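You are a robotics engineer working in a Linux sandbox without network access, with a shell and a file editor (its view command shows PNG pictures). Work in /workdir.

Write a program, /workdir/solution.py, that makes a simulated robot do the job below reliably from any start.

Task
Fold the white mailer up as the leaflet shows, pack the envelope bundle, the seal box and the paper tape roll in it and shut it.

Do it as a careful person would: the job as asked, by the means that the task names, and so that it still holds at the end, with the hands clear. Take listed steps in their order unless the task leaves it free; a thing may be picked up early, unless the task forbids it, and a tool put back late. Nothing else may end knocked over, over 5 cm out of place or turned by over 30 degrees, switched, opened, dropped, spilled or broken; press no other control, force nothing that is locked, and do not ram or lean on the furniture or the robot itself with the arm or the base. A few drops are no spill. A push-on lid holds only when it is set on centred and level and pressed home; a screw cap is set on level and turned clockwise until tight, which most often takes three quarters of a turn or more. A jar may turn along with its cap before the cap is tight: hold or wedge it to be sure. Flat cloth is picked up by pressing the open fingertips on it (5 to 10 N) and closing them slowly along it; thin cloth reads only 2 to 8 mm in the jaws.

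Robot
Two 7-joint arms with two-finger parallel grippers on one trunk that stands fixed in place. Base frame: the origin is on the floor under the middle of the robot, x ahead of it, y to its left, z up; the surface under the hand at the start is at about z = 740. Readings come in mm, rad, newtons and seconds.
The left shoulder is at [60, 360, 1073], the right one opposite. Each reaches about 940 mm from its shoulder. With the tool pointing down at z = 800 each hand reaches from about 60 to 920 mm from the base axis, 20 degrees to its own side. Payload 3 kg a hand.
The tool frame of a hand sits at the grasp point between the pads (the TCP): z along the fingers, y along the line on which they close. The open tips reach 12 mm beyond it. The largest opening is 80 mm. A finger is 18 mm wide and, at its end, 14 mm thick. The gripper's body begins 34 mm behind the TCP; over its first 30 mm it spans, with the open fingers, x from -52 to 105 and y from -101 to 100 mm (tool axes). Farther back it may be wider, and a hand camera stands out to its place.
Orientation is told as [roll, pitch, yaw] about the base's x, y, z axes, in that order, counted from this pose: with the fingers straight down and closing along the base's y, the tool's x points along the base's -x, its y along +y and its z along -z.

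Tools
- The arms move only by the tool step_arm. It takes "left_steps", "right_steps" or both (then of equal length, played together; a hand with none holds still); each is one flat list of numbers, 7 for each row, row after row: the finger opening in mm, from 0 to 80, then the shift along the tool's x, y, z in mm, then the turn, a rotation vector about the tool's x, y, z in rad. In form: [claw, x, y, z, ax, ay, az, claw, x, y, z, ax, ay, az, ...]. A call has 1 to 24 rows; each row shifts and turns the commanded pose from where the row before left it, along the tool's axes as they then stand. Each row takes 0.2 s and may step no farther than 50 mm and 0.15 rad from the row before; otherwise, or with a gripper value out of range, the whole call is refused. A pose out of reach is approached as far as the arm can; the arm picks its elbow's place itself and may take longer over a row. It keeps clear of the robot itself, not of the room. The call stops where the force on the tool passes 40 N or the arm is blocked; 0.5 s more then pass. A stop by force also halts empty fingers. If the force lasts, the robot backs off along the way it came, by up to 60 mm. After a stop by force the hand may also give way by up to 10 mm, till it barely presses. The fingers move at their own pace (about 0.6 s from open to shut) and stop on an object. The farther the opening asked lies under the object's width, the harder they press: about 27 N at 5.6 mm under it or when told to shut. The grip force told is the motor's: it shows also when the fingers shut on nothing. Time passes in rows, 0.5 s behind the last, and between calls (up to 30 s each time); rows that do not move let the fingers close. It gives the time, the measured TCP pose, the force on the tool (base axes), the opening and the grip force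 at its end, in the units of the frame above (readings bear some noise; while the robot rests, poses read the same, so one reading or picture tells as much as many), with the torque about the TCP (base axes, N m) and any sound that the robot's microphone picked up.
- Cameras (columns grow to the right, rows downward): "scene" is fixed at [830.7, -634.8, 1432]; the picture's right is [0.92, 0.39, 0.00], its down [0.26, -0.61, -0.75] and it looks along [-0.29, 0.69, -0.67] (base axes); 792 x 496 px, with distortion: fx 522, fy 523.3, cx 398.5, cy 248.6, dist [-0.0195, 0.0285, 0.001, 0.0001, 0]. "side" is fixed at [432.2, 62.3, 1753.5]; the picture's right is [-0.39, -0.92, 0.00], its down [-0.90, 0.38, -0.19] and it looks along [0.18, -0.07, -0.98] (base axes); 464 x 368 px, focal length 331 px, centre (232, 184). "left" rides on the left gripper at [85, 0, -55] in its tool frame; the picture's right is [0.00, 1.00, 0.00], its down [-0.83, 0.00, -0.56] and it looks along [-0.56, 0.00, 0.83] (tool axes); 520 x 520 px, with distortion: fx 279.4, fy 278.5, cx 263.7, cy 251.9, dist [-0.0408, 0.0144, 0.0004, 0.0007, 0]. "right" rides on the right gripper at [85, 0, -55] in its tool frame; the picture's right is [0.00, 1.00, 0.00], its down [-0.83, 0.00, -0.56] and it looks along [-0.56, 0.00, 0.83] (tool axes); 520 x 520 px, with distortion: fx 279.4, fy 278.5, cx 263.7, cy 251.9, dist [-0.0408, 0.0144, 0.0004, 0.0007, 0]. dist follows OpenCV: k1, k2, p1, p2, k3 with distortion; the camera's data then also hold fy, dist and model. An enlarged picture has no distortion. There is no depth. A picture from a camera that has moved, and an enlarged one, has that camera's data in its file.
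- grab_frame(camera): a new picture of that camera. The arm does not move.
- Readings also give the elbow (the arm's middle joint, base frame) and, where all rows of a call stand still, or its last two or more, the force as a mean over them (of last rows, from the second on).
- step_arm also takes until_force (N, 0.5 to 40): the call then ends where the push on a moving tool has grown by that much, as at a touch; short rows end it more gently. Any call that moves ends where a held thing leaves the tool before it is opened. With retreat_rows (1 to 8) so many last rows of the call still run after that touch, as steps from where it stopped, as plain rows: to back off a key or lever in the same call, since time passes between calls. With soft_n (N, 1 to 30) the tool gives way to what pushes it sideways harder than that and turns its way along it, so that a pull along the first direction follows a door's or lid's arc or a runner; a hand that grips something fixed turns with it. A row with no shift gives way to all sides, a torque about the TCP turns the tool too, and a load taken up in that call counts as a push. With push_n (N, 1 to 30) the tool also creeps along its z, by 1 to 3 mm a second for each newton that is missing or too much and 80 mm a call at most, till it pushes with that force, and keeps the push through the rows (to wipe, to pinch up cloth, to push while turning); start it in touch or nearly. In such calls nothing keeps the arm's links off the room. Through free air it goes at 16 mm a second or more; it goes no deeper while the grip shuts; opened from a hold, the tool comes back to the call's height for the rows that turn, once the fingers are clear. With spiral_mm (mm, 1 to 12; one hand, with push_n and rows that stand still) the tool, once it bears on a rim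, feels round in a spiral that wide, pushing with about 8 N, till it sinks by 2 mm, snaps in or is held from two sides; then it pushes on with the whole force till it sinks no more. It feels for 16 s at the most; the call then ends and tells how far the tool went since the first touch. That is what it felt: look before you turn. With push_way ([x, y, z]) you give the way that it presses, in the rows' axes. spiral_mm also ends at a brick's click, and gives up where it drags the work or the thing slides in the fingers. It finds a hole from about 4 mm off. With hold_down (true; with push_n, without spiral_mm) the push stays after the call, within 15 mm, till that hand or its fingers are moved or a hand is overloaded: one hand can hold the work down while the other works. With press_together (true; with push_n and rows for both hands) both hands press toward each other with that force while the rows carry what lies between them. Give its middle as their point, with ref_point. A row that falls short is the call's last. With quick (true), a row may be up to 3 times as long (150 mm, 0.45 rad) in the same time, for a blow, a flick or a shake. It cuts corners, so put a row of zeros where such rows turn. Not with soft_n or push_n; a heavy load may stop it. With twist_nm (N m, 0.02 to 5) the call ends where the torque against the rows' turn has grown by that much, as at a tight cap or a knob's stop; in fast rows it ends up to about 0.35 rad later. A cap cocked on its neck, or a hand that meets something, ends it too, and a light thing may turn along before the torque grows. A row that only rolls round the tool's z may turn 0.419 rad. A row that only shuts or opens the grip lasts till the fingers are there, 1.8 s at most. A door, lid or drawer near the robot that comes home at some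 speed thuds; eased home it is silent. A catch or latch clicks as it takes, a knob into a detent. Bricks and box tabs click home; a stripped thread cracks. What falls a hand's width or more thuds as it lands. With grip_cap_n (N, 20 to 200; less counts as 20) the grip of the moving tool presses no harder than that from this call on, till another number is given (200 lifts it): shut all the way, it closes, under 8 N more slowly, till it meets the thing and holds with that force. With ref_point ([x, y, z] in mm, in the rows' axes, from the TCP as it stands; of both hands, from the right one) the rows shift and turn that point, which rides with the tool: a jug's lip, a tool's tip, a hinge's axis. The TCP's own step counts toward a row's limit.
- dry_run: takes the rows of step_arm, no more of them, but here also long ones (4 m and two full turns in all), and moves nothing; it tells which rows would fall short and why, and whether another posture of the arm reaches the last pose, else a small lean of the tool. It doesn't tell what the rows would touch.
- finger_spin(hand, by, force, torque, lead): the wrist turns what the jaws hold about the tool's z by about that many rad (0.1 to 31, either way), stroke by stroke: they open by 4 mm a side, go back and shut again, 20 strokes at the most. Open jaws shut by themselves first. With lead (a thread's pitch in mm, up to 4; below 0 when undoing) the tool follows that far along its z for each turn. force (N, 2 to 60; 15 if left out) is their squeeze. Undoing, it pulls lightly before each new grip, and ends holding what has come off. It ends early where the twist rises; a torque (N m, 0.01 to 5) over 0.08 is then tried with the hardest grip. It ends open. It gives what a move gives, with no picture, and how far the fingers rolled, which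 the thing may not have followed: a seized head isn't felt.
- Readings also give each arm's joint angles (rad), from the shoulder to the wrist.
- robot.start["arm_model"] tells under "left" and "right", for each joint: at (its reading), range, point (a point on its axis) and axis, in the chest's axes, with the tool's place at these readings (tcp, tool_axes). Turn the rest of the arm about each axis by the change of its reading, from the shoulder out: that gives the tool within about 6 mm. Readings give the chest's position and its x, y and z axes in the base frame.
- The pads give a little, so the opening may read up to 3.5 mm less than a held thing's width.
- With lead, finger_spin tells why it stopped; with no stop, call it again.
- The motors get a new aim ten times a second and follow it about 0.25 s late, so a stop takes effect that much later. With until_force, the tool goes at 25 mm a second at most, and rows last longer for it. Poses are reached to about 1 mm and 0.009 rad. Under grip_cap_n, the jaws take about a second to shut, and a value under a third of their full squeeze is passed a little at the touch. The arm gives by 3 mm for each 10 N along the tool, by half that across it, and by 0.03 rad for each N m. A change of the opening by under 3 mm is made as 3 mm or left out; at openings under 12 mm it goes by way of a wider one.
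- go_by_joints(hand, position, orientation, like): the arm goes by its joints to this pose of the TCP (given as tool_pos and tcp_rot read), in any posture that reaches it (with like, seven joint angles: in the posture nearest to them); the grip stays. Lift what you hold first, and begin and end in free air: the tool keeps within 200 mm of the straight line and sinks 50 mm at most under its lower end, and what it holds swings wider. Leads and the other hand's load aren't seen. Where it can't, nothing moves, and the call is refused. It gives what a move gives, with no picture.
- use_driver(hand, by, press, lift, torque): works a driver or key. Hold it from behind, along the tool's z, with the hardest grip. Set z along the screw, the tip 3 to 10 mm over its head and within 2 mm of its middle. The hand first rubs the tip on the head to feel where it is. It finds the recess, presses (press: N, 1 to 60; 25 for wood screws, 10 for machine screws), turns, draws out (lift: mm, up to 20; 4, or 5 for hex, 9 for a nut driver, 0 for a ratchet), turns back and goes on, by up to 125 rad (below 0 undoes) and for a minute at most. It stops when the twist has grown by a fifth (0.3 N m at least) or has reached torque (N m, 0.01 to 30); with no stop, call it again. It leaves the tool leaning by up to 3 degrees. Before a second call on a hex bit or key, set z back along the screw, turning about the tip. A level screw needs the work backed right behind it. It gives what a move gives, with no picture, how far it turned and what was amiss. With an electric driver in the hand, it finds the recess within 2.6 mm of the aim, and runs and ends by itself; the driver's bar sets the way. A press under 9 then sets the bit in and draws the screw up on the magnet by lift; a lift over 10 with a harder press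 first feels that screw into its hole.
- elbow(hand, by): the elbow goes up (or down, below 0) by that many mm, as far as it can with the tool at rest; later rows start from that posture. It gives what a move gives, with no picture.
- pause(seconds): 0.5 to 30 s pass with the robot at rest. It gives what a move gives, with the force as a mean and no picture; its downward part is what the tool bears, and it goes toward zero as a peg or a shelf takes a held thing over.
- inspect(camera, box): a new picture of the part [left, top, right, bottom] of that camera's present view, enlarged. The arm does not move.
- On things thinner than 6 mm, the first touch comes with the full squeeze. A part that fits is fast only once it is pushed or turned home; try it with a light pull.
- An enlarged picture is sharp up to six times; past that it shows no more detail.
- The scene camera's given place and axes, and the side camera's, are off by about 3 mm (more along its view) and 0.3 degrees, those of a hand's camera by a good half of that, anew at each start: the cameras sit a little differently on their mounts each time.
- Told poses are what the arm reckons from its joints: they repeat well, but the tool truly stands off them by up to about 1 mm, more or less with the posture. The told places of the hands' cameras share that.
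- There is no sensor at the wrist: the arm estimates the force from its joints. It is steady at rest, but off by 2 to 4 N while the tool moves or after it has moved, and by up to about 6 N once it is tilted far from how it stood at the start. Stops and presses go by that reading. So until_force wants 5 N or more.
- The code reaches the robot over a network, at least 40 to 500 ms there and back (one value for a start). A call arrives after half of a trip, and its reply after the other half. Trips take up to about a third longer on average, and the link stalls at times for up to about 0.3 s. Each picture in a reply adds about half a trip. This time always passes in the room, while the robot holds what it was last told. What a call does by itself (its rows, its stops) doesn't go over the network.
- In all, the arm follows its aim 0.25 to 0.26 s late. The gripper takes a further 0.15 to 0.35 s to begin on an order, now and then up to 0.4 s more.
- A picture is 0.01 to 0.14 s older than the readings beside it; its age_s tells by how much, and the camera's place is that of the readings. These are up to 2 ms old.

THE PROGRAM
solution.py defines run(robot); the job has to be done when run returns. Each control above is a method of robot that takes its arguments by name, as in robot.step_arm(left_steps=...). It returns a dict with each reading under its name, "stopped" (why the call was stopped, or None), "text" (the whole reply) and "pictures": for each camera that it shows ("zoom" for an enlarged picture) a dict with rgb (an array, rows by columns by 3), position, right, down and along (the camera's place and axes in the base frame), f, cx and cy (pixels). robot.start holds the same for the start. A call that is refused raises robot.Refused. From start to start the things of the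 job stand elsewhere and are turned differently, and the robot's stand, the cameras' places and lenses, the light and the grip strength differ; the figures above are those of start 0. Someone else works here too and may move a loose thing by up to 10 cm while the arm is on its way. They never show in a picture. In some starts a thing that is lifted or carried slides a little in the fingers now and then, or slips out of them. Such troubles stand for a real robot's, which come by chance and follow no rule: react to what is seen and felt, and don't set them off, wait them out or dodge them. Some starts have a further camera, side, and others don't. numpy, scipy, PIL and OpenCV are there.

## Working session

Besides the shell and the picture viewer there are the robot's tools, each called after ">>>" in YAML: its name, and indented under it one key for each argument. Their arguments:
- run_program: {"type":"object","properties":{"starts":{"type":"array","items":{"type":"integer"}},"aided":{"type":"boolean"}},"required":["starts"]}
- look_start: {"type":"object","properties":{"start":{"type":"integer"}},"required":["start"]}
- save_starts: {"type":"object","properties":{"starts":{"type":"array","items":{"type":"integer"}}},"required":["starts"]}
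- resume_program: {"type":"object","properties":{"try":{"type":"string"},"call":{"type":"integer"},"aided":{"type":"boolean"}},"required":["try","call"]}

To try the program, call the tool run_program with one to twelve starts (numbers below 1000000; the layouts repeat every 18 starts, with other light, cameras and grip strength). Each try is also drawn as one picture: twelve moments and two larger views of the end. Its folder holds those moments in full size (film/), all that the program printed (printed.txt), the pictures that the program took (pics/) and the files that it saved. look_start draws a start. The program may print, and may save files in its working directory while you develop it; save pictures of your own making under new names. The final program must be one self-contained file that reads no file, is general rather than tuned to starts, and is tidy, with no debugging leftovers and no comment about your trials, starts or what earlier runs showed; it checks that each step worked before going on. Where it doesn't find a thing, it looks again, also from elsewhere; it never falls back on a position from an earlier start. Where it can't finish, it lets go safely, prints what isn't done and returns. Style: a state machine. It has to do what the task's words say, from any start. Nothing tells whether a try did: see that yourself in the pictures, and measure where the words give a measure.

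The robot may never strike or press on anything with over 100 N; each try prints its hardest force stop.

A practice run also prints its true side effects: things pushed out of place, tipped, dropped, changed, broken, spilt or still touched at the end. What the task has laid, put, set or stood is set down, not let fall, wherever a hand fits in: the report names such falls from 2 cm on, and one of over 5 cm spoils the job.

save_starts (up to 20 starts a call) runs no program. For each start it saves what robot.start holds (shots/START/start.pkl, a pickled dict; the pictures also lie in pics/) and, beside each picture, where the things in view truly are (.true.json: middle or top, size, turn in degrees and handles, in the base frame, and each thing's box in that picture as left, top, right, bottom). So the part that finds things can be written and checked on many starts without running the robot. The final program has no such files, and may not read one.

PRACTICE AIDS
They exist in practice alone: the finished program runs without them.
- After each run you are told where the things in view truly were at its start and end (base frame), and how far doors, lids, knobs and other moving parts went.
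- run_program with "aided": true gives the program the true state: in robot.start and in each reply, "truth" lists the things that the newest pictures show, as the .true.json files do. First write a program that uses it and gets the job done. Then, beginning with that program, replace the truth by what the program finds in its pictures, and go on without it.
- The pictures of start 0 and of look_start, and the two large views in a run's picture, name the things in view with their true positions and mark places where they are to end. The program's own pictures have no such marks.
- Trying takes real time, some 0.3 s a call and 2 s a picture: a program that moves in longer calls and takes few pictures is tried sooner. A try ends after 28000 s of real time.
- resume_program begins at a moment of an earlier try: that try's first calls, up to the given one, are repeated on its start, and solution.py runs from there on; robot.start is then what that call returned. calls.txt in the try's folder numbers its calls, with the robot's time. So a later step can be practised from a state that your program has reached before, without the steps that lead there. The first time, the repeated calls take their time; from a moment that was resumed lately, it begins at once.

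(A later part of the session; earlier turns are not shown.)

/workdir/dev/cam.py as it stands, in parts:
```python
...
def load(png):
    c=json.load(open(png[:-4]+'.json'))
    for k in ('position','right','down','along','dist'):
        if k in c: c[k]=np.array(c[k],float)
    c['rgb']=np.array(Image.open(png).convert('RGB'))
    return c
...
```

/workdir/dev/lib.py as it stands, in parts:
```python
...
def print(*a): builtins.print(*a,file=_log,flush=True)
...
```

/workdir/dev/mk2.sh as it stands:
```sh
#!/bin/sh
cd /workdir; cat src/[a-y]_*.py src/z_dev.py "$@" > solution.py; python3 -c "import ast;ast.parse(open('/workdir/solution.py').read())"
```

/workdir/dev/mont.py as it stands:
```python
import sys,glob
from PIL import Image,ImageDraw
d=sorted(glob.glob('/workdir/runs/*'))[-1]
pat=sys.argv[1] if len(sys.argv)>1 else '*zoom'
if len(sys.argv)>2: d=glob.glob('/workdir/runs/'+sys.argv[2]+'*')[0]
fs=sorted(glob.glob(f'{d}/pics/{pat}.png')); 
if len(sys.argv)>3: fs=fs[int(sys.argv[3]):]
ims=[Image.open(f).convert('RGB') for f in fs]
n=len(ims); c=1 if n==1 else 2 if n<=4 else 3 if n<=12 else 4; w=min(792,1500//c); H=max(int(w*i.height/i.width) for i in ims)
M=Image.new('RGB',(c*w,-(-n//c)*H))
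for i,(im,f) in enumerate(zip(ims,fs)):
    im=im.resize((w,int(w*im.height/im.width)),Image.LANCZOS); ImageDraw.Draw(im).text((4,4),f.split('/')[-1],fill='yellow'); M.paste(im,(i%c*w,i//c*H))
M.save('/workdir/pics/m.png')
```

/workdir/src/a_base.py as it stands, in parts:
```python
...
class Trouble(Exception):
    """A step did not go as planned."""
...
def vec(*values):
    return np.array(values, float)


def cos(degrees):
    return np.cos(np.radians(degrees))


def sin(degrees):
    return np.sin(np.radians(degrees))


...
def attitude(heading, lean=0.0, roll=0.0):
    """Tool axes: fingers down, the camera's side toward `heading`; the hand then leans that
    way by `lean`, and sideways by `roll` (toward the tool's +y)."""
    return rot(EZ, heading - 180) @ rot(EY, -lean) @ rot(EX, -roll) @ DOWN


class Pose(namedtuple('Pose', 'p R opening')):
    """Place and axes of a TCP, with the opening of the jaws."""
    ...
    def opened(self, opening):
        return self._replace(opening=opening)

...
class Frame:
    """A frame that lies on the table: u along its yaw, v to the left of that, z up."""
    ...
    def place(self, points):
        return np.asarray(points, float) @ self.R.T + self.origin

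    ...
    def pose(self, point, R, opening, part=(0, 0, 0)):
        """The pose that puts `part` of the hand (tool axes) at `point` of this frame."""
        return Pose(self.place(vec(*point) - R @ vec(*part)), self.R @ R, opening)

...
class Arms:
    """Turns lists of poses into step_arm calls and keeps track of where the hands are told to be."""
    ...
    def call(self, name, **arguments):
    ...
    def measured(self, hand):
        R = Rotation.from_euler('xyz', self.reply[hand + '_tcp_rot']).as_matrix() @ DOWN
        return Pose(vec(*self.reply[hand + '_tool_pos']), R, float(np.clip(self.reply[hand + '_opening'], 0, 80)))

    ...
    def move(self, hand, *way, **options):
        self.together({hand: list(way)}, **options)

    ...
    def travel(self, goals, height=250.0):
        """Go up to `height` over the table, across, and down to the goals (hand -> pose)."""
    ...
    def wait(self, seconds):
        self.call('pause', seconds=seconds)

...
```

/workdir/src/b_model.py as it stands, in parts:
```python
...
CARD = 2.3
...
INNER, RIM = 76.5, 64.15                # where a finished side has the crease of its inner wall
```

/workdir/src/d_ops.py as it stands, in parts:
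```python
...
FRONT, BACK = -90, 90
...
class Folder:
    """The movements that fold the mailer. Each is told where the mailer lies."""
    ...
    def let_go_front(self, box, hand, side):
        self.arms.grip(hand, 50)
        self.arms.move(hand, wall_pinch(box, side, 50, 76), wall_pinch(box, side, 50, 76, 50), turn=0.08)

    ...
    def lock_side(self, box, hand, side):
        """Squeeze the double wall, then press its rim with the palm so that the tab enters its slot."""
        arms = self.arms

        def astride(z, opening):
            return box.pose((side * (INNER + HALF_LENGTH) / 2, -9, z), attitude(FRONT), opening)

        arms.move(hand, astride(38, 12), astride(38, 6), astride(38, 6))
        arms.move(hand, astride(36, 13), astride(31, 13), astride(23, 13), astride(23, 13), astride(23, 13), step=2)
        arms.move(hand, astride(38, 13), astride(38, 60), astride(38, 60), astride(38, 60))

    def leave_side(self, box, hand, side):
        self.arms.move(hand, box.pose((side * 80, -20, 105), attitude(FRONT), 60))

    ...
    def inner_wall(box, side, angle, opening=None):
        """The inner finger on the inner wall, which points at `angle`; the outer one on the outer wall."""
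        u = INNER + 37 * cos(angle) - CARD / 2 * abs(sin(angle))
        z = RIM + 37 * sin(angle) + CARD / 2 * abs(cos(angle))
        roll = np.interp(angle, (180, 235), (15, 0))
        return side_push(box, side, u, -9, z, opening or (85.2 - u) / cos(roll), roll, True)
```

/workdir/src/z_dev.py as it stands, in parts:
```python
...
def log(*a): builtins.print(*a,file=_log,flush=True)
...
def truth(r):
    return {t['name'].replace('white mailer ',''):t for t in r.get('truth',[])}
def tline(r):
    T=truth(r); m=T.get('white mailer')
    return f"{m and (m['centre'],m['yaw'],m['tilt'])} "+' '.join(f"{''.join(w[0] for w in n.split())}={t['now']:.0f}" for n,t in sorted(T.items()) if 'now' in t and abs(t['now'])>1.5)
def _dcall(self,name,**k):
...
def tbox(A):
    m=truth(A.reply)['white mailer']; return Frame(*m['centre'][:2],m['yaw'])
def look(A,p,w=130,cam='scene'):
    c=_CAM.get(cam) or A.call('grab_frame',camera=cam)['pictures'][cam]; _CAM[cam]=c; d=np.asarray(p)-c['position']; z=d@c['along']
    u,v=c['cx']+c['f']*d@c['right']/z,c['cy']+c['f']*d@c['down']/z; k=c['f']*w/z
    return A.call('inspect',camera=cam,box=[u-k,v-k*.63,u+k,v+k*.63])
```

```bash
cd /workdir && dev/L 70 | grep -v feel_table | cut -c1-230;  python3 dev/mont.py '*zoom' 036 -1; tail -1 runs/036*/calls.txt
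```

```text
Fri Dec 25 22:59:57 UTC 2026
/workdir/runs/036_start0
[2] 290s let_go_front:443 L[508  54 786]F[0 0 0]o50 | ([561.0, -1.0, 741.0], -90.0, 0) bw=89 fw=89 lbe=-19 l=7 rfe=89 riw=91 row=90 rwt=89  
[3] 292s let_go_front:444 L[486  54 833]F[ 1  2 -1]o50 | ([561.0, -1.0, 741.0], -90.0, 0) bw=89 fw=89 lbe=-19 l=7 rfe=89 riw=91 row=90 rwt=89  
[4] 296s  L[477 158 948]F[2 0 0]o80 | ([561.0, -1.0, 741.0], -90.0, 0) fw=89 l=7 rbe=89 rfe=89 riw=91 row=90 rwt=89  
[5] 297s  L[477 157 948]F[1 1 0]o80 | ([561.0, -1.0, 741.0], -90.0, 0) fw=89 l=7 rbe=89 rfe=89 riw=91 row=90 rwt=89  
[7] 302s pinch_front:436 R[486 -54 834]F[-1  2  0]o50 | ([561.0, -1.0, 741.0], -90.0, 0) bw=89 fw=89 l=7 rbe=89 rfe=89 riw=91 row=90 rwt=89  
[8] 303s pinch_front:436 R[487 -55 834]F[-2  2  0]o50 | ([561.0, -1.0, 741.0], -90.0, 0) bw=89 fw=89 l=7 rbe=89 rfe=89 riw=91 row=90 rwt=89  
[9] 306s pinch_front:437 R[509 -55 786]F[-2  2  1]o20 | ([560.0, -1.0, 741.0], -90.0, 0) bw=89 fw=89 l=7 rbe=89 rfe=89 riw=91 row=90 rwt=89  
[10] 307s pinch_front:438 R[509 -55 786]F[-2  2  1]o3 | ([560.0, -1.0, 742.0], -90.0, 0) bw=89 fw=89 l=7 rbe=89 rfe=89 riw=91 row=90 rwt=89  
[11] 310s fold_ear:457 L[476 158 832]F[1 1 0]o80 | ([560.0, -1.0, 742.0], -90.0, 0) bw=89 fw=89 rbe=89 rfe=89 riw=91 row=90 rwt=89  
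[12] 310s fold_ear:457 L[476 158 832]F[1 1 0]o80 | ([560.0, -1.0, 742.0], -90.0, 0) bw=89 fw=89 rbe=89 rfe=89 riw=91 row=90 rwt=89  
[13] 312s fold_ear:458 L[476 158 788]F[0 0 1]o80 | ([560.0, -1.0, 742.0], -90.0, 0) bw=89 fw=89 rbe=89 rfe=89 riw=91 row=90 rwt=89  
[14] 316s fold_ear:459 L[533 102 788]F[1 2 0]o80 | ([560.0, -1.0, 742.0], -89.0, 0) fw=89 lbe=-19 lfe=155 rbe=89 rfe=89 riw=91 row=90 rwt=89  
[15] 320s fold_ear:460  | ([560.0, -1.0, 742.0], -89.0, 0) fw=89 lbe=-19 lfe=154 rbe=89 rfe=89 riw=91 row=90 rwt=89  
[16] 322s fold_ear:461 L[536 145 833]F[0 2 1]o80 | ([560.0, -1.0, 742.0], -90.0, 0) fw=89 lbe=-19 lfe=89 rbe=89 rfe=89 riw=91 row=90 rwt=89  
[17] 327s fold_ear:457 L[618 192 784]F[ 1  0 -1]o80 | ([560.0, -1.0, 742.0], -90.0, 0) bw=89 fw=89 lbe=-19 rbe=89 rfe=89 riw=91 row=90 rwt=89  
[18] 327s fold_ear:457 L[618 192 784]F[0 0 0]o80 | ([560.0, -1.0, 742.0], -90.0, 0) bw=89 fw=89 lbe=-19 rbe=89 rfe=89 riw=91 row=90 rwt=89  
[19] 330s fold_ear:458 L[683 151 785]F[ 0  2 -1]o80 | ([560.0, -1.0, 742.0], -90.0, 0) bw=89 fw=89 lbe=-19 l=7 rbe=89 rfe=89 riw=91 row=90 rwt=89  
[20] 335s fold_ear:459 L[582 100 789]F[0 3 0]o80 | ([561.0, -2.0, 742.0], -90.0, 0) fw=89 lbe=155 lfe=89 rbe=89 rfe=89 riw=91 row=90 rwt=88  
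[21] 339s fold_ear:460  | ([561.0, -2.0, 742.0], -90.0, 0) fw=89 lbe=155 lfe=89 rbe=89 rfe=89 riw=91 row=90 rwt=88  
[22] 342s fold_ear:461 L[587 155 832]F[ 2  1 -2]o80 | ([560.0, -1.0, 742.0], -90.0, 0) fw=89 lbe=89 lfe=89 rbe=89 rfe=89 riw=91 row=90 rwt=88  
[23] 346s start_side:467 L[526 236 776]F[2 1 0]o0 | ([560.0, -1.0, 742.0], -90.0, 0) bw=89 fw=89 l=7 rbe=89 rfe=89 riw=91 row=90 rwt=88  
[24] 346s start_side:467 L[526 236 776]F[1 0 1]o0 | ([560.0, -1.0, 742.0], -90.0, 0) bw=89 fw=89 l=7 rbe=89 rfe=89 riw=91 row=90 rwt=88  
[28] 353s start_flap:365 L[526 224 752]F[0 8 2]o0 | ([560.0, -3.0, 742.0], -90.0, 0) bw=89 fw=89 l=7 rbe=89 rfe=89 riw=91 row=90 rwt=88  
[29] 356s start_flap:366 L[526 202 817]F[3 3 0]o0 | ([560.0, -2.0, 742.0], -90.0, 0) bw=89 fw=89 lfe=89 liw=15 low=13 lwt=22 rbe=89 rfe=89 riw=91 row=90 rwt=88  
[30] 358s start_flap:367 L[526 241 757]F[0 2 1]o0 | ([560.0, -1.0, 742.0], -90.0, 0) bw=89 fw=89 liw=-2 lwt=4 l=7 rbe=89 rfe=89 riw=91 row=90 rwt=88  
level 0.9000000000000454
[32] 360s roll_side:486 L[551 244 753]F[-1  1  0]o0 | ([560.0, -1.0, 742.0], -90.0, 0) bw=89 fw=89 liw=-2 lwt=4 rbe=89 rfe=89 riw=91 row=90 rwt=88  
[33] 361s roll_side:487 L[551 229 752]F[1 2 0]o0 | ([560.0, -2.0, 742.0], -90.0, 0) bw=89 fw=89 liw=-2 lwt=4 rbe=89 rfe=89 riw=91 row=90 rwt=88  
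[34] 366s roll_side:488 L[551 136 868]F[2 2 1]o80 | ([560.0, -1.0, 742.0], -90.0, 0) fw=90 lfe=89 liw=11 low=60 lwt=49 rbe=89 rfe=89 riw=91 row=90 rwt=88  
[35] 370s roll_side:489 L[551  83 816]F[0 1 2]o80 | ([560.0, -1.0, 742.0], -90.0, 0) fw=89 lbe=89 lfe=89 liw=10 low=81 lwt=81 rfe=89 riw=91 row=90 rwt=88  
[36] 371s roll_side:490 L[551  80 807]F[0 1 2]o80 | ([560.0, -1.0, 742.0], -90.0, 0) fw=89 lbe=89 lfe=89 liw=10 low=82 lwt=89 rfe=89 riw=91 row=90 rwt=88  
[37] 376s roll_side:491 L[551  76 783]F[ 3 -4 11]o19 | ([560.0, -1.0, 741.0], -90.0, 0) fw=89 lbe=89 lfe=89 liw=73 low=89 lwt=91 rbe=89 rfe=89 riw=91 row=90 rwt=88  
[38] 378s lock_side:501 L[551  76 783]F[ 0 -4 12]o18 | ([560.0, -1.0, 741.0], -90.0, 0) fw=89 lbe=89 lfe=89 liw=78 low=89 lwt=88 rbe=89 rfe=89 riw=91 row=90 rwt=88  
[39] 381s lock_side:502 L[552  75 778]F[-4  0 37]o19 | ([560.0, -1.0, 741.0], -90.0, 0) fw=89 lbe=89 lfe=89 liw=79 low=89 lwt=86 rbe=89 rfe=89 riw=91 row=90 rwt=88  
[40] 383s lock_side:503 L[551  78 777]F[1 0 0]o60 | ([560.0, -1.0, 742.0], -90.0, 0) fw=89 lbe=89 lfe=89 liw=68 low=88 lwt=79 rbe=89 rfe=89 riw=91 row=90 rwt=88  
[41] 384s leave_side:506 L[541  80 844]F[ 1  0 -1]o60 | ([560.0, -1.0, 742.0], -90.0, 0) fw=89 lfe=88 liw=45 low=50 lwt=54 rbe=89 rfe=89 riw=91 row=90 rwt=88  
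[42] 388s  L[480 300 990]F[2 0 0]o80 | ([560.0, -1.0, 742.0], -90.0, 0) bw=89 fw=89 lbe=89 lfe=88 l=6 rbe=89 rfe=89 riw=91 row=90 rwt=88  
[43] 389s  L[480 300 990]F[2 0 0]o80 | ([560.0, -1.0, 742.0], -90.0, 0) bw=89 fw=89 lbe=89 lfe=88 l=6 rbe=89 rfe=89 riw=91 row=90 rwt=88  
[44] 391s let_go_front:443 R[509 -55 786]F[-2  3  2]o50 | ([560.0, -1.0, 741.0], -90.0, 0) bw=89 fw=89 lbe=89 lfe=88 l=7 rbe=89 rfe=89 riw=91 row=90 rwt=88  
[45] 392s let_go_front:444 R[486 -56 833]F[-3  3  0]o50 | ([560.0, -1.0, 741.0], -90.0, 0) bw=89 fw=89 lfe=88 l=7 rbe=89 rfe=89 riw=91 row=90 rwt=88  
[46] 397s  R[ 432 -301  991]F[-1  2  0]o80 | ([560.0, -1.0, 741.0], -90.0, 0) lfe=88 liw=45 low=50 lwt=54 rfe=89 rwt=88  
[47] 398s  R[ 430 -300  989]F[0 2 1]o80 | ([560.0, -1.0, 741.0], -90.0, 0) lfe=88 liw=45 low=50 lwt=54 rfe=89 rwt=88  
[51] 400s   | ([560.0, -1.0, 741.0], -90.0, 0) lfe=88 liw=45 low=50 lwt=54 rfe=89 rwt=88  
191 400.4 s pause
```

```bash
cd /workdir && python3 - <<'E'
s=open('src/d_ops.py').read()
s=s.replace("""        u = INNER + 37 * cos(angle) - CARD / 2 * abs(sin(angle))
        z = RIM + 37 * sin(angle) + CARD / 2 * abs(cos(angle))
""","""        radius = np.interp(angle, (235, 270), (39, 30))     # rising, the finger helps the tab over the floor
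        u = INNER + radius * cos(angle) - CARD / 2 * abs(sin(angle))
        z = RIM + radius * sin(angle) + CARD / 2 * abs(cos(angle))
""")
a=s.index("        arms.move(hand, astride(38, 12)"); b=s.index("    def leave_side")
s=s[:a]+"""        for z in (46, 49, 52):
            arms.move(hand, astride(z, 12), astride(z, 6), astride(z, 6))
            if arms.measured(hand).opening < 11:
                break
        else:
            raise Trouble('the inner wall does not come upright')
        arms.move(hand, astride(z, 13), astride(35, 13), step=5)
        arms.move(hand, astride(23, 13), astride(23, 13), astride(23, 13), step=2)
        arms.move(hand, astride(38, 13), astride(38, 60), astride(38, 60), astride(38, 60))

"""+s[b:]
open('src/d_ops.py','w').write(s)
E
cat > dev/e26.py <<'E'
def run(robot):
    A=Arms(robot); W=Folder(A); A.aim['right']=A.aim['right'].opened(0); h='left'; side=-1
    A.call('grab_frame',camera='side'); B=tbox(A)
    A.move(h, *[W.inner_wall(B, side, 180, opening) for opening in (72, 64, 56)],*[W.inner_wall(B, side, angle) for angle in range(180, 241, 5)])
    for a in (250,260,270): A.move(h,W.inner_wall(B,side,a-5),W.inner_wall(B,side,a))
    W.lock_side(B,h,-1); W.leave_side(B,h,-1)
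    A.travel({h:Pose(vec(480,300,990),attitude(180),80)})
    W.let_go_front(B,'right',1)
    A.travel({'right':Pose(vec(430,-300,990),attitude(180),80)})
    A.call('grab_frame',camera='side')
    look(A,B.place((0,0,80)),200); A.wait(1)
E
dev/mk2.sh dev/e26.py; sed -n 174,178p runs/036*/calls.txt | cut -c1-150
```

```text
174 366.3 s step_arm
175 370.0 s step_arm
176 371.3 s step_arm
177 376.4 s step_arm
178 378.1 s step_arm
```

>>> resume_program:
  try: "036_start0"
  call: 176
  aided: true

```text
start 0: the program ran to its end; ended at 407 s after 20 calls; force stops 0; side effects: none; picture: runs/037_start0/film.png
truly, at the start (base frame, mm): white mailer middle [577.0, 17.0, 742.0], turned -116.0 degrees; envelope bundle middle [601.0, 285.0, 748.0], turned -61.0 degrees; white mailer inside top [580.0, 15.0, 743.0], turned -116.0 degrees; seal box middle [458.0, 253.0, 748.0], turned 26.0 degrees; paper tape roll middle [612.0, -287.0, 748.0], turned 27.0 degrees; white mailer right inner wall middle [497.0, -149.0, 742.0], turned to -0.0 degrees (shut 90.0, open 0.0); white mailer right wall top middle [512.0, -118.0, 742.0], turned to -0.0 degrees (shut 90.0, open 0.0); white mailer right outer wall middle [527.0, -87.0, 742.0], turned to -0.0 degrees (shut 90.0, open 0.0); white mailer left inner wall middle [657.0, 182.0, 741.0], turned to -0.0 degrees (shut 90.0, open 0.0); white mailer right back ear middle [606.0, -111.0, 741.0], turned to 0.0 degrees (shut 90.0, open 0.0); white mailer left wall top middle [642.0, 152.0, 741.0], turned to -0.0 degrees (shut 90.0, open 0.0); white mailer right front ear middle [459.0, -40.0, 742.0], turned to 0.0 degrees (shut 90.0, open 0.0); white mailer left front ear middle [548.0, 145.0,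 742.0], turned to -0.0 degrees (shut 90.0, open 0.0); white mailer right lid wing middle [683.0, -140.0, 741.0], turned to 0.0 degrees (shut 90.0, open 0.0); gusset envelope left flap middle [599.0, -381.0, 741.0], turned to -0.0 degrees (shut 90.0, open 0.0); white mailer left outer wall middle [627.0, 120.0, 742.0], turned to -0.0 degrees (shut 90.0, open 0.0)
truly, at the end (base frame, mm): white mailer middle [560.0, -1.0, 741.0], turned -90.0 degrees; envelope bundle middle [601.0, 285.0, 748.0], turned -61.0 degrees; white mailer inside top [564.0, -1.0, 743.0], turned -90.0 degrees; seal box middle [458.0, 253.0, 748.0], turned 26.0 degrees; paper tape roll middle [684.0, -314.0, 748.0], turned 25.0 degrees; white mailer left lid wing middle [608.0, 94.0, 854.0], turned to 0.1 degrees (shut 90.0, open 0.0); white mailer left wall top middle [560.0, 79.0, 806.0], turned to 70.0 degrees (shut 90.0, open 0.0); white mailer right lid wing middle [609.0, -96.0, 854.0], turned to -0.5 degrees (shut 90.0, open 0.0); gusset envelope left flap middle [599.0, -381.0, 741.0], turned to -0.0 degrees (shut 90.0, open 0.0); white mailer left front ear middle [531.0, 79.0, 772.0], turned to 89.5 degrees (shut 90.0, open 0.0); white mailer right wall top middle [561.0, -81.0, 805.0], turned to 88.4 degrees (shut 90.0, open 0.0); white mailer left outer wall middle [560.0, 83.0, 773.0], turned to 89.7 degrees (shut 90.0, open 0.0); white mailer left inner wall middle [560.0, 74.0, 776.0], turned to 106.2 degrees (shut 90.0, open 0.0); gusset envelope left gusset middle [599.0, -410.0, 741.0], turned to -0.0 degrees (shut 90.0, open 0.0); gusset envelope bottom flap middle [483.0, -500.0, 741.0], turned to 0.0 degrees (shut 90.0, open 0.0); white mailer tuck flap middle [601.0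, -1.0, 931.0], turned to -0.1 degrees (shut 90.0, open 0.0)
truly, parts that move: white mailer right inner wall turns from 90 (shut) to 0 (open) degrees: -0 at the start, -0 to 91 on the way, 91 at the end; white mailer right wall top turns from 90 (shut) to 0 (open) degrees: -0 at the start, -0 to 88.7 on the way, 88.4 at the end; white mailer right outer wall turns from 90 (shut) to 0 (open) degrees: -0 at the start, -0 to 89.6 on the way, 89.5 at the end; white mailer left inner wall turns from 90 (shut) to 0 (open) degrees: -0 at the start, -1.6 to 108.7 on the way, 106.2 at the end; white mailer right back ear turns from 90 (shut) to 0 (open) degrees: 0 at the start, 0 to 89.4 on the way, 89.4 at the end; white mailer left wall top turns from 90 (shut) to 0 (open) degrees: -0 at the start, -0 to 70 on the way, 70 at the end; white mailer right front ear turns from 90 (shut) to 0 (open) degrees: 0 at the start, 0 to 89.4 on the way, 89.4 at the end; white mailer left front ear turns from 90 (shut) to 0 (open) degrees: -0 at the start, -0.8 to 154.8 on the way, 89.5 at the end
```

```bash
cd /workdir && dev/L 70 | grep -v feel_table | cut -c1-230;  python3 dev/mont.py '*zoom' 037 -1; tail -1 runs/037*/calls.txt
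```

```text
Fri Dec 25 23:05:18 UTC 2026
/workdir/runs/037_start0
[2] 376s  L[551  70 785]F[2 1 3]o28 | ([560.0, -1.0, 742.0], -90.0, 0) bw=89 fw=89 lbe=90 lfe=90 liw=50 low=90 rbe=89 rfe=89 riw=91 row=90 rwt=88  
[3] 377s  L[551  74 784]F[2 0 4]o21 | ([560.0, -1.0, 742.0], -90.0, 0) bw=89 fw=89 lbe=89 lfe=90 liw=62 low=90 rbe=89 rfe=89 riw=91 row=90 rwt=88  
[4] 379s  L[551  76 784]F[ 0 -2  1]o19 | ([560.0, 0.0, 742.0], -90.0, 0) bw=89 fw=89 lbe=89 lfe=89 liw=71 low=89 rbe=89 rfe=89 riw=91 row=90 rwt=88  
[5] 380s  L[551  78 787]F[ 0 -5  0]o17 | ([560.0, 1.0, 743.0], -89.0, 1) bw=89 fw=89 lbe=89 lfe=89 liw=81 low=89 rbe=89 rfe=89 riw=91 row=90 rwt=88  
[6] 383s lock_side:502 L[551  80 786]F[1 1 0]o9 | ([560.0, -1.0, 742.0], -89.0, 0) bw=89 fw=89 lbe=90 lfe=90 liw=109 low=90 rbe=89 rfe=89 riw=91 row=90 rwt=88  
[7] 385s lock_side:507 L[550  79 775]F[1 2 0]o13 | ([560.0, -1.0, 742.0], -90.0, 0) bw=89 fw=89 lbe=90 lfe=90 liw=107 low=90 rbe=89 rfe=89 riw=91 row=90 rwt=88  
[8] 387s lock_side:508 L[551  78 773]F[-4  4 25]o13 | ([561.0, -1.0, 742.0], -90.0, 0) bw=89 fw=89 lbe=90 lfe=90 liw=107 low=90 rbe=89 rfe=89 riw=91 row=90 rwt=88  
[9] 389s lock_side:509 L[551  79 778]F[1 0 0]o59 | ([560.0, -1.0, 742.0], -90.0, 0) bw=89 fw=89 lbe=90 lfe=90 liw=107 low=90 rbe=89 rfe=89 riw=91 row=90 rwt=88  
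[10] 390s leave_side:512 L[540  79 845]F[ 1  0 -1]o59 | ([560.0, -1.0, 742.0], -90.0, 0) fw=89 lbe=90 lfe=90 liw=107 low=90 l=7 rbe=89 rfe=89 riw=91 row=90 rwt=88  
[11] 394s  L[480 301 989]F[0 0 0]o80 | ([560.0, -1.0, 742.0], -90.0, 0) bw=89 fw=89 lfe=90 liw=106 low=90 l=7 rbe=89 rfe=89 riw=91 row=90 rwt=88  
[12] 395s  L[480 300 990]F[ 1  1 -1]o80 | ([560.0, -1.0, 742.0], -90.0, 0) bw=89 fw=89 lfe=90 liw=106 low=90 l=7 rbe=89 rfe=89 riw=91 row=90 rwt=88  
[13] 397s let_go_front:443 R[509 -56 786]F[-3  1  0]o50 | ([560.0, -1.0, 741.0], -90.0, 0) bw=89 fw=89 lfe=90 liw=106 low=90 l=7 rbe=89 rfe=89 riw=91 row=90 rwt=88  
[14] 399s let_go_front:444 R[485 -55 834]F[-2  2  0]o50 | ([560.0, -1.0, 741.0], -90.0, 0) bw=89 fw=89 lfe=90 liw=106 l=7 rbe=89 rfe=89 riw=91 row=90 rwt=88  
[15] 403s  R[ 430 -300  991]F[-2  3  0]o80 | ([560.0, -1.0, 741.0], -90.0, 0) lbe=90 lfe=90 liw=106 low=90 rfe=89 rwt=88  
[16] 404s  R[ 430 -300  990]F[-2  2  0]o80 | ([560.0, -1.0, 741.0], -90.0, 0) lbe=90 lfe=90 liw=106 low=90 rfe=89 rwt=88  
[20] 407s   | ([560.0, -1.0, 741.0], -90.0, 0) lfe=90 liw=106 low=90 lwt=70 rfe=89 rwt=88  
196 406.8 s pause
```

```bash
cd /workdir && python3 - <<'E'
s=open('src/d_ops.py').read()
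a=s.index("        def astride(z, opening):"); b=s.index("    def leave_side")
s=s[:a]+"""        def astride(z, opening, roll=3.0):
            return box.pose((side * 80.5, -9, z), attitude(FRONT, 0, -side * roll), opening)

        clicks = arms.clicks
        for z in (46, 49, 52):
            arms.move(hand, astride(z, 13), astride(z, 6), astride(z, 6))
            if arms.measured(hand).opening < 12:
                break
        else:
            raise Trouble('the inner wall does not come upright')
        arms.move(hand, astride(z, 14), astride(35, 14), step=5)
        for roll in (3, 5, 1, 7):
            arms.move(hand, astride(34, 14, roll), *[astride(25, 14, roll)] * 2, step=2)
            if arms.clicks == clicks:
                arms.move(hand, *[astride(25, 6, roll)] * 5, *[astride(25, 14, roll)] * 4)
            if arms.clicks > clicks:
                break
        arms.move(hand, astride(38, 14), *[astride(38, 60)] * 3)
        return arms.clicks > clicks

"""+s[b:]
open('src/d_ops.py','w').write(s)
s=open('src/z_dev.py').read()
s=s.replace("''.join(w[0] for w in n.split())}","abbr(n)}").replace("def tline","def abbr(n): return ''.join(w[0] for w in n.replace('left wall top','l r i m').replace('right wall top','r r i m').split()).replace('rim','wt') if 0 else ('W' if 'wing' in n else '')+''.join(w[0] for w in n.split())\ndef tline")
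open('src/z_dev.py','w').write(s)
E
sed -i 's/A.move(h, \*\[W.inner_wall(B, side, 180, opening).*$/pass/; s/for a in (250,260,270): .*$/pass/; s/B=tbox(A)$/B=Frame(560,-1,-90)/' dev/e26.py; dev/mk2.sh dev/e26.py; grep -n abbr src/z_dev.py | cut -c1-200; python3 - <<'E'
import json
for t in json.load(open('/workdir/shots/0/pics/000_side.true.json'))['things']: print(t['name'],end='; ')
E
```

```text
11:def abbr(n): return ''.join(w[0] for w in n.replace('left wall top','l r i m').replace('right wall top','r r i m').split()).replace('rim','wt') if 0 else ('W' if 'wing' in n else '')+''.join(w[0] f
14:    return f"{m and (m['centre'],m['yaw'],m['tilt'])} "+' '.join(f"{abbr(n)}={t['now']:.0f}" for n,t in sorted(T.items()) if 'now' in t and abs(t['now'])>1.5)
white mailer; envelope bundle; white mailer inside; seal box; paper tape roll; white mailer right inner wall; white mailer right wall top; white mailer right outer wall; white mailer left inner wall; white mailer right back ear; white mailer left wall top; white mailer right front ear; white mailer left front ear; white mailer right lid wing; gusset envelope left flap; white mailer left outer wall; 
```

>>> resume_program:
  try: "037_start0"
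  call: 181
  aided: true

```text
start 0: the program ran to its end; ended at 430 s after 24 calls; force stops 0; side effects: none; picture: runs/038_start0/film.png
truly, at the start (base frame, mm): white mailer middle [577.0, 17.0, 742.0], turned -116.0 degrees; envelope bundle middle [601.0, 285.0, 748.0], turned -61.0 degrees; white mailer inside top [580.0, 15.0, 743.0], turned -116.0 degrees; seal box middle [458.0, 253.0, 748.0], turned 26.0 degrees; paper tape roll middle [612.0, -287.0, 748.0], turned 27.0 degrees; white mailer right inner wall middle [497.0, -149.0, 742.0], turned to -0.0 degrees (shut 90.0, open 0.0); white mailer right wall top middle [512.0, -118.0, 742.0], turned to -0.0 degrees (shut 90.0, open 0.0); white mailer right outer wall middle [527.0, -87.0, 742.0], turned to -0.0 degrees (shut 90.0, open 0.0); white mailer left inner wall middle [657.0, 182.0, 741.0], turned to -0.0 degrees (shut 90.0, open 0.0); white mailer right back ear middle [606.0, -111.0, 741.0], turned to 0.0 degrees (shut 90.0, open 0.0); white mailer left wall top middle [642.0, 152.0, 741.0], turned to -0.0 degrees (shut 90.0, open 0.0); white mailer right front ear middle [459.0, -40.0, 742.0], turned to 0.0 degrees (shut 90.0, open 0.0); white mailer left front ear middle [548.0, 145.0, 742.0], turned to -0.0 degrees (shut 90.0, open 0.0); white mailer right lid wing middle [683.0, -140.0, 741.0], turned to 0.0 degrees (shut 90.0, open 0.0); gusset envelope left flap middle [599.0, -381.0, 741.0], turned to -0.0 degrees (shut 90.0, open 0.0); white mailer left outer wall middle [627.0, 120.0, 742.0], turned to -0.0 degrees (shut 90.0, open 0.0)
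truly, at the end (base frame, mm): white mailer middle [559.0, 1.0, 741.0], turned -89.0 degrees; envelope bundle middle [601.0, 285.0, 748.0], turned -61.0 degrees; white mailer inside top [563.0, 1.0, 743.0], turned -89.0 degrees; seal box middle [458.0, 253.0, 748.0], turned 26.0 degrees; paper tape roll middle [684.0, -314.0, 748.0], turned 25.0 degrees; white mailer left lid wing middle [606.0, 97.0, 854.0], turned to -0.2 degrees (shut 90.0, open 0.0); white mailer left wall top middle [558.0, 123.0, 794.0], turned to 55.0 degrees (shut 90.0, open 0.0); white mailer left inner wall middle [558.0, 92.0, 804.0], turned to 60.9 degrees (shut 90.0, open 0.0); white mailer right lid wing middle [609.0, -93.0, 854.0], turned to -0.5 degrees (shut 90.0, open 0.0); white mailer left outer wall middle [558.0, 104.0, 766.0], turned to 51.7 degrees (shut 90.0, open 0.0); gusset envelope left flap middle [599.0, -381.0, 741.0], turned to -0.0 degrees (shut 90.0, open 0.0); white mailer left front ear middle [529.0, 82.0, 772.0], turned to 88.3 degrees (shut 90.0, open 0.0); white mailer right wall top middle [560.0, -79.0, 805.0], turned to 88.1 degrees (shut 90.0, open 0.0); gusset envelope left gusset middle [599.0, -410.0, 741.0], turned to -0.0 degrees (shut 90.0, open 0.0); gusset envelope bottom flap middle [483.0, -500.0, 741.0], turned to 0.0 degrees (shut 90.0, open 0.0); white mailer tuck flap middle [600.0, 2.0, 931.0], turned to -0.1 degrees (shut 90.0, open 0.0)
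truly, parts that move: white mailer right inner wall turns from 90 (shut) to 0 (open) degrees: -0 at the start, -0 to 91.2 on the way, 91.2 at the end; white mailer right wall top turns from 90 (shut) to 0 (open) degrees: -0 at the start, -0 to 88.5 on the way, 88.1 at the end; white mailer right outer wall turns from 90 (shut) to 0 (open) degrees: -0 at the start, -0 to 89.6 on the way, 89.6 at the end; white mailer left inner wall turns from 90 (shut) to 0 (open) degrees: -0 at the start, -0 to 108.2 on the way, 60.9 at the end; white mailer right back ear turns from 90 (shut) to 0 (open) degrees: 0 at the start, 0 to 89.4 on the way, 89.4 at the end; white mailer left wall top turns from 90 (shut) to 0 (open) degrees: -0 at the start, -0 to 99.4 on the way, 55 at the end; white mailer right front ear turns from 90 (shut) to 0 (open) degrees: 0 at the start, 0 to 0 on the way, 0 at the end; white mailer left front ear turns from 90 (shut) to 0 (open) degrees: -0 at the start, -0 to 90.1 on the way, 88.3 at the end
```

```bash
cd /workdir && dev/L 70 | grep -v feel_table | cut -c1-230;  python3 dev/mont.py '*zoom' 038 -1; tail -1 runs/038*/calls.txt
```

```text
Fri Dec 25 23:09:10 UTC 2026
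/workdir/runs/038_start0
[2] 383s lock_side:503 L[551  80 785]F[ 0 -3 -1]o10 | ([561.0, 0.0, 742.0], -90.0, 0) bw=89 fw=89 lfe=90 liw=108 low=90 lwt=72 l=7 rbe=89 riw=91 row=90 rwt=88  
[3] 385s lock_side:508 L[551  79 776]F[ 1 -4  4]o15 | ([560.0, 1.0, 741.0], -89.0, 0) bw=89 fw=89 lfe=89 liw=98 low=89 lwt=74 l=7 rbe=89 riw=91 row=90 rwt=88  
[4] 387s lock_side:510 L[551  79 773]F[-2 -4 22]o15 | ([560.0, 1.0, 741.0], -89.0, 0) bw=89 fw=89 lfe=89 liw=98 low=89 lwt=74 l=7 rbe=89 riw=91 row=90 rwt=88  
[5] 391s lock_side:512 L[551  79 773]F[-2 -3 21]o15 | ([560.0, 1.0, 741.0], -89.0, 0) bw=89 fw=89 lfe=89 liw=99 low=89 lwt=74 l=7 rbe=89 riw=91 row=90 rwt=88  
[6] 394s lock_side:510 L[551  80 773]F[-4  0 21]o15 | ([560.0, 1.0, 741.0], -89.0, 0) bw=89 fw=89 lfe=89 liw=99 low=89 lwt=74 l=7 rbe=89 riw=91 row=90 rwt=88  
[7] 397s lock_side:512 L[551  80 773]F[-5 -1 20]o15 | ([560.0, 1.0, 741.0], -89.0, 0) bw=89 fw=89 lfe=89 liw=98 low=89 lwt=74 l=7 rbe=89 riw=91 row=90 rwt=88  
[8] 399s lock_side:510 L[550  80 773]F[ 1 -2  1]o14 | ([560.0, 1.0, 741.0], -89.0, 0) bw=89 fw=89 lfe=89 liw=101 low=89 lwt=72 l=7 rbe=89 riw=91 row=90 rwt=88 STOP stopped in row 8 (left hand): the held thing left the tool; the co
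[9] 401s lock_side:510 L[552  80 773]F[-3  5 21]o14 | ([560.0, 0.0, 742.0], -90.0, 0) bw=88 fw=89 lfe=90 liw=107 low=90 lwt=70 l=7 rbe=89 riw=91 row=90 rwt=88  
[10] 404s lock_side:512 L[552  79 773]F[-4  5 22]o14 | ([560.0, 0.0, 741.0], -90.0, 0) bw=88 fw=89 lfe=90 liw=107 low=90 lwt=70 l=7 rbe=89 riw=91 row=90 rwt=88  
[11] 407s lock_side:510 L[552  80 773]F[-2  6 19]o15 | ([560.0, 1.0, 742.0], -90.0, 0) bw=88 fw=89 lfe=90 liw=106 low=90 lwt=71 l=7 rbe=89 riw=91 row=90 rwt=88  
[12] 411s lock_side:512 L[552  80 773]F[-3  5 21]o15 | ([560.0, 0.0, 742.0], -90.0, 0) bw=88 fw=89 lfe=90 liw=106 low=90 lwt=70 l=7 rbe=89 riw=91 row=90 rwt=88  
[13] 412s lock_side:515 L[551  80 778]F[ 1 -2  0]o60 | ([560.0, 2.0, 742.0], -89.0, 0) bw=88 fw=90 lfe=89 liw=77 low=87 lwt=68 l=7 rbe=89 riw=91 row=90 rwt=88  
[14] 414s leave_side:519 L[541  79 845]F[1 0 0]o60 | ([560.0, 1.0, 742.0], -89.0, 0) bw=88 fw=90 lfe=88 liw=61 low=52 lwt=55 l=7 rbe=89 riw=91 row=90 rwt=88  
[15] 417s  L[481 300 990]F[ 1 -1  0]o80 | ([560.0, 1.0, 742.0], -89.0, 0) bw=88 fw=90 lfe=88 liw=61 low=52 l=7 rbe=89 riw=91 row=90 rwt=88  
[16] 418s  L[481 300 990]F[ 1 -1  0]o80 | ([560.0, 1.0, 742.0], -89.0, 0) bw=88 fw=90 lfe=88 liw=61 low=52 l=7 rbe=89 riw=91 row=90 rwt=88  
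[17] 420s let_go_front:443 R[508 -54 786]F[-2  3  0]o50 | ([559.0, 1.0, 741.0], -89.0, 0) bw=89 fw=90 lfe=88 liw=61 low=52 l=7 rbe=89 riw=91 row=90 rwt=88  
[18] 422s let_go_front:444 R[485 -55 833]F[0 1 0]o50 | ([559.0, 1.0, 741.0], -89.0, 0) bw=89 fw=90 lfe=88 liw=61 low=52 l=7 rbe=89 riw=91 row=90 rwt=88  
[19] 426s  R[ 430 -298  992]F[-2  4  1]o80 | ([559.0, 1.0, 741.0], -89.0, 0) lfe=88 liw=61 low=52 lwt=55 row=90 rwt=88  
[20] 427s  R[ 431 -300  990]F[-3  3  2]o80 | ([559.0, 1.0, 741.0], -89.0, 0) lfe=88 liw=61 low=52 lwt=55 row=90 rwt=88  
[24] 430s   | ([559.0, 1.0, 741.0], -89.0, 0) lfe=88 liw=61 low=52 lwt=55 rwt=88  
205 429.6 s pause
```

```bash
cd /workdir && cat > dev/e27.py <<'E'
def run(robot):
    A=Arms(robot); W=Folder(A); A.aim['right']=A.aim['right'].opened(0); h='left'; side=-1
    A.call('grab_frame',camera='side'); box=Frame(560,-1,-90)
    def astride(z, opening, roll=1.5):
        return box.pose((side * 80.2, -9, z), attitude(FRONT, 0, -side * roll), opening)
    def go(*p,**k):
        A.move(h,*p,**k); log('    o',A.reply[h+'_opening'],'gf',A.reply[h+'_finger_force'],'z',A.reply[h+'_tool_pos'][2]-740,[ (abbr(n),t['now']) for n,t in truth(A.reply).items() if n in('left wall top','left inner wall','left outer wall')])
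    go(astride(46,13),astride(46,9),astride(46,9))
    go(astride(35,9),step=3)
    go(astride(30,9),step=2)
    go(astride(25,9),step=2)
    go(astride(25,12),astride(25,12))
    go(astride(38,12))
    go(astride(38,50),astride(38,50))
E
dev/mk2.sh dev/e27.py
```

```text
(no output)
```

>>> resume_program:
  try: "037_start0"
  call: 181
  aided: true

```text
start 0: the program ran to its end; ended at 393 s after 9 calls; force stops 0; side effects: post box front is still touched; post box lid is still touched; picture: runs/039_start0/film.png
truly, at the start (base frame, mm): white mailer middle [577.0, 17.0, 742.0], turned -116.0 degrees; envelope bundle middle [601.0, 285.0, 748.0], turned -61.0 degrees; white mailer inside top [580.0, 15.0, 743.0], turned -116.0 degrees; seal box middle [458.0, 253.0, 748.0], turned 26.0 degrees; paper tape roll middle [612.0, -287.0, 748.0], turned 27.0 degrees; white mailer right inner wall middle [497.0, -149.0, 742.0], turned to -0.0 degrees (shut 90.0, open 0.0); white mailer right wall top middle [512.0, -118.0, 742.0], turned to -0.0 degrees (shut 90.0, open 0.0); white mailer right outer wall middle [527.0, -87.0, 742.0], turned to -0.0 degrees (shut 90.0, open 0.0); white mailer left inner wall middle [657.0, 182.0, 741.0], turned to -0.0 degrees (shut 90.0, open 0.0); white mailer right back ear middle [606.0, -111.0, 741.0], turned to 0.0 degrees (shut 90.0, open 0.0); white mailer left wall top middle [642.0, 152.0, 741.0], turned to -0.0 degrees (shut 90.0, open 0.0); white mailer right front ear middle [459.0, -40.0, 742.0], turned to 0.0 degrees (shut 90.0, open 0.0); white mailer left front ear middle [548.0, 145.0, 742.0], turned to -0.0 degrees (shut 90.0, open 0.0); white mailer right lid wing middle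 [683.0, -140.0, 741.0], turned to 0.0 degrees (shut 90.0, open 0.0); gusset envelope left flap middle [599.0, -381.0, 741.0], turned to -0.0 degrees (shut 90.0, open 0.0); white mailer left outer wall middle [627.0, 120.0, 742.0], turned to -0.0 degrees (shut 90.0, open 0.0)
truly, at the end (base frame, mm): white mailer middle [560.0, 0.0, 742.0], turned -90.0 degrees; envelope bundle middle [601.0, 285.0, 748.0], turned -61.0 degrees; seal box middle [458.0, 253.0, 748.0], turned 26.0 degrees; paper tape roll middle [684.0, -314.0, 748.0], turned 25.0 degrees; white mailer left inner wall middle [560.0, 76.0, 774.0], turned to 87.2 degrees (shut 90.0, open 0.0); white mailer left outer wall middle [560.0, 83.0, 773.0], turned to 89.6 degrees (shut 90.0, open 0.0); white mailer left front ear middle [531.0, 80.0, 772.0], turned to 89.4 degrees (shut 90.0, open 0.0); white mailer left wall top middle [560.0, 80.0, 804.0], turned to 92.1 degrees (shut 90.0, open 0.0); white mailer front wall middle [508.0, -1.0, 773.0], turned to 89.4 degrees (shut 90.0, open 0.0); white mailer right inner wall middle [561.0, -77.0, 774.0], turned to 90.9 degrees (shut 90.0, open 0.0); white mailer right wall top middle [561.0, -81.0, 805.0], turned to 88.4 degrees (shut 90.0, open 0.0); white mailer right outer wall middle [561.0, -84.0, 773.0], turned to 89.6 degrees (shut 90.0, open 0.0); white mailer left lid wing middle [607.0, 95.0, 854.0], turned to 0.1 degrees (shut 90.0, open 0.0); white mailer back wall middle [612.0, 0.0, 773.0], turned to 89.3 degrees (shut 90.0, open 0.0); white mailer lid middle [608.0, 0.0, 854.0], turned to 6.4 degrees (shut 90.0, open 0.0); white mailer right lid wing middle [608.0, -95.0, 854.0], turned to -0.5 degrees (shut 90.0, open 0.0)
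truly, parts that move: white mailer right inner wall turns from 90 (shut) to 0 (open) degrees: -0 at the start, -0 to 90.9 on the way, 90.9 at the end; white mailer right wall top turns from 90 (shut) to 0 (open) degrees: -0 at the start, -0 to 88.5 on the way, 88.4 at the end; white mailer right outer wall turns from 90 (shut) to 0 (open) degrees: -0 at the start, -0 to 89.6 on the way, 89.6 at the end; white mailer left inner wall turns from 90 (shut) to 0 (open) degrees: -0 at the start, -0 to 109.2 on the way, 87.2 at the end; white mailer right back ear turns from 90 (shut) to 0 (open) degrees: 0 at the start, 0 to 0 on the way, 0 at the end; white mailer left wall top turns from 90 (shut) to 0 (open) degrees: -0 at the start, -0 to 93.1 on the way, 92.1 at the end; white mailer right front ear turns from 90 (shut) to 0 (open) degrees: 0 at the start, 0 to 0 on the way, 0 at the end; white mailer left front ear turns from 90 (shut) to 0 (open) degrees: -0 at the start, -0 to 89.6 on the way, 89.4 at the end
```

```bash
cd /workdir && dev/L 70 | grep -v feel_table | cut -c1-200
```

```text
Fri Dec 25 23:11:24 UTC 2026
/workdir/runs/039_start0
[2] 382s  L[551  80 786]F[ 0 -3 -1]o9 | ([560.0, 0.0, 742.0], -90.0, 0) bw=89 fw=89 lfe=90 liw=109 low=90 lwt=71 l=6 riw=91 row=90 rwt=88  
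    o 9.2 gf 9.1 z 45.60000000000002 [('liw', 109.1), ('low', 89.9), ('lwt', 71.0)]
[3] 384s  L[551  80 786]F[ 0 -1  0]o9 | ([560.0, 0.0, 741.0], -90.0, 0) bw=89 fw=89 lfe=90 liw=109 low=90 lwt=71 l=6 riw=91 row=90 rwt=88 STOP stopped in row 1 (left hand): the held thing left the too
[4] 385s  L[551  80 785]F[-4  6 23]o9 | ([560.0, -1.0, 742.0], -90.0, 0) bw=89 fw=89 lfe=90 liw=109 low=90 lwt=71 l=6 riw=91 row=90 rwt=88  
    o 9.2 gf 27.0 z 45.39999999999998 [('liw', 109.2), ('low', 89.9), ('lwt', 70.9)]
[5] 387s  L[551  80 772]F[1 2 5]o10 | ([560.0, -1.0, 742.0], -90.0, 0) bw=89 fw=89 lfe=90 liw=87 low=90 lwt=93 l=6 riw=91 row=90 rwt=88  ['heard: click']
    o 9.9 gf 2.9 z 31.600000000000023 [('low', 89.6), ('liw', 87.3), ('lwt', 93.1)]
[6] 389s  L[551  79 771]F[-2  5 16]o10 | ([560.0, -1.0, 742.0], -90.0, 0) bw=89 fw=89 lfe=90 liw=87 low=90 lwt=93 l=6 riw=91 row=90 rwt=88  
    o 9.9 gf 3.3 z 31.399999999999977 [('low', 90.1), ('liw', 86.9), ('lwt', 93.1)]
[7] 391s  L[551  80 772]F[ 2 -1  0]o12 | ([560.0, 0.0, 742.0], -90.0, 0) bw=89 fw=89 lfe=89 liw=87 low=90 lwt=92 l=6 riw=91 row=90 rwt=88  
    o 11.9 gf 0.0 z 31.700000000000045 [('liw', 87.1), ('low', 89.6), ('lwt', 92.2)]
[8] 392s  L[551  79 778]F[1 2 1]o12 | ([560.0, 0.0, 742.0], -90.0, 0) bw=89 fw=89 lfe=89 liw=87 low=90 lwt=92 l=6 riw=91 row=90 rwt=88  
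    o 11.9 gf 0.4 z 37.700000000000045 [('liw', 87.2), ('low', 89.6), ('lwt', 92.1)]
[9] 393s  L[551  79 778]F[2 0 0]o50 | ([560.0, 0.0, 742.0], -90.0, 0) bw=89 fw=89 lfe=89 liw=87 low=90 lwt=92 l=6 riw=91 row=90 rwt=88  
    o 50.0 gf 0.0 z 37.5 [('liw', 87.2), ('low', 89.6), ('lwt', 92.1)]
```

```bash
cd /workdir && python3 - <<'E'
s=open('src/d_ops.py').read()
a=s.index("        def astride(z, opening, roll=3.0):"); b=s.index("    def leave_side")
s=s[:a]+"""        def astride(z, opening, roll=1.5):
            return box.pose((side * 80.2, -9, z), attitude(FRONT, 0, -side * roll), opening)

        clicks = arms.clicks
        for z in (46, 49, 52):
            arms.move(hand, astride(z, 13), astride(z, 6), astride(z, 6))
            if arms.measured(hand).opening < 12:
                break
        else:
            raise Trouble('the inner wall does not come upright')
        arms.move(hand, astride(z, 12))
        for roll in (1.5, 3.5, 0):
            # Squeezed, the tab is over its slot; the hand slips down as the jaws ease off.
            arms.move(hand, astride(35, 12, roll), astride(35, 6, roll), astride(35, 6, roll), step=4)
            arms.move(hand, astride(28, 6, roll), astride(28, 12, roll), astride(25, 12, roll), step=2.5)
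            if arms.clicks > clicks:
                break
        arms.move(hand, astride(38, 12), *[astride(38, 60)] * 3)
        return arms.clicks > clicks

"""+s[b:]
open('src/d_ops.py','w').write(s)
s=open('src/z_dev.py').read()
import re
s=re.sub(r"def abbr.*\n","def abbr(n): return ('G' if 'gusset' in n else '')+''.join(w[0] for w in n.split())\n",s)
open('src/z_dev.py','w').write(s)
E
dev/mk2.sh dev/e26.py
```

```text
(no output)
```

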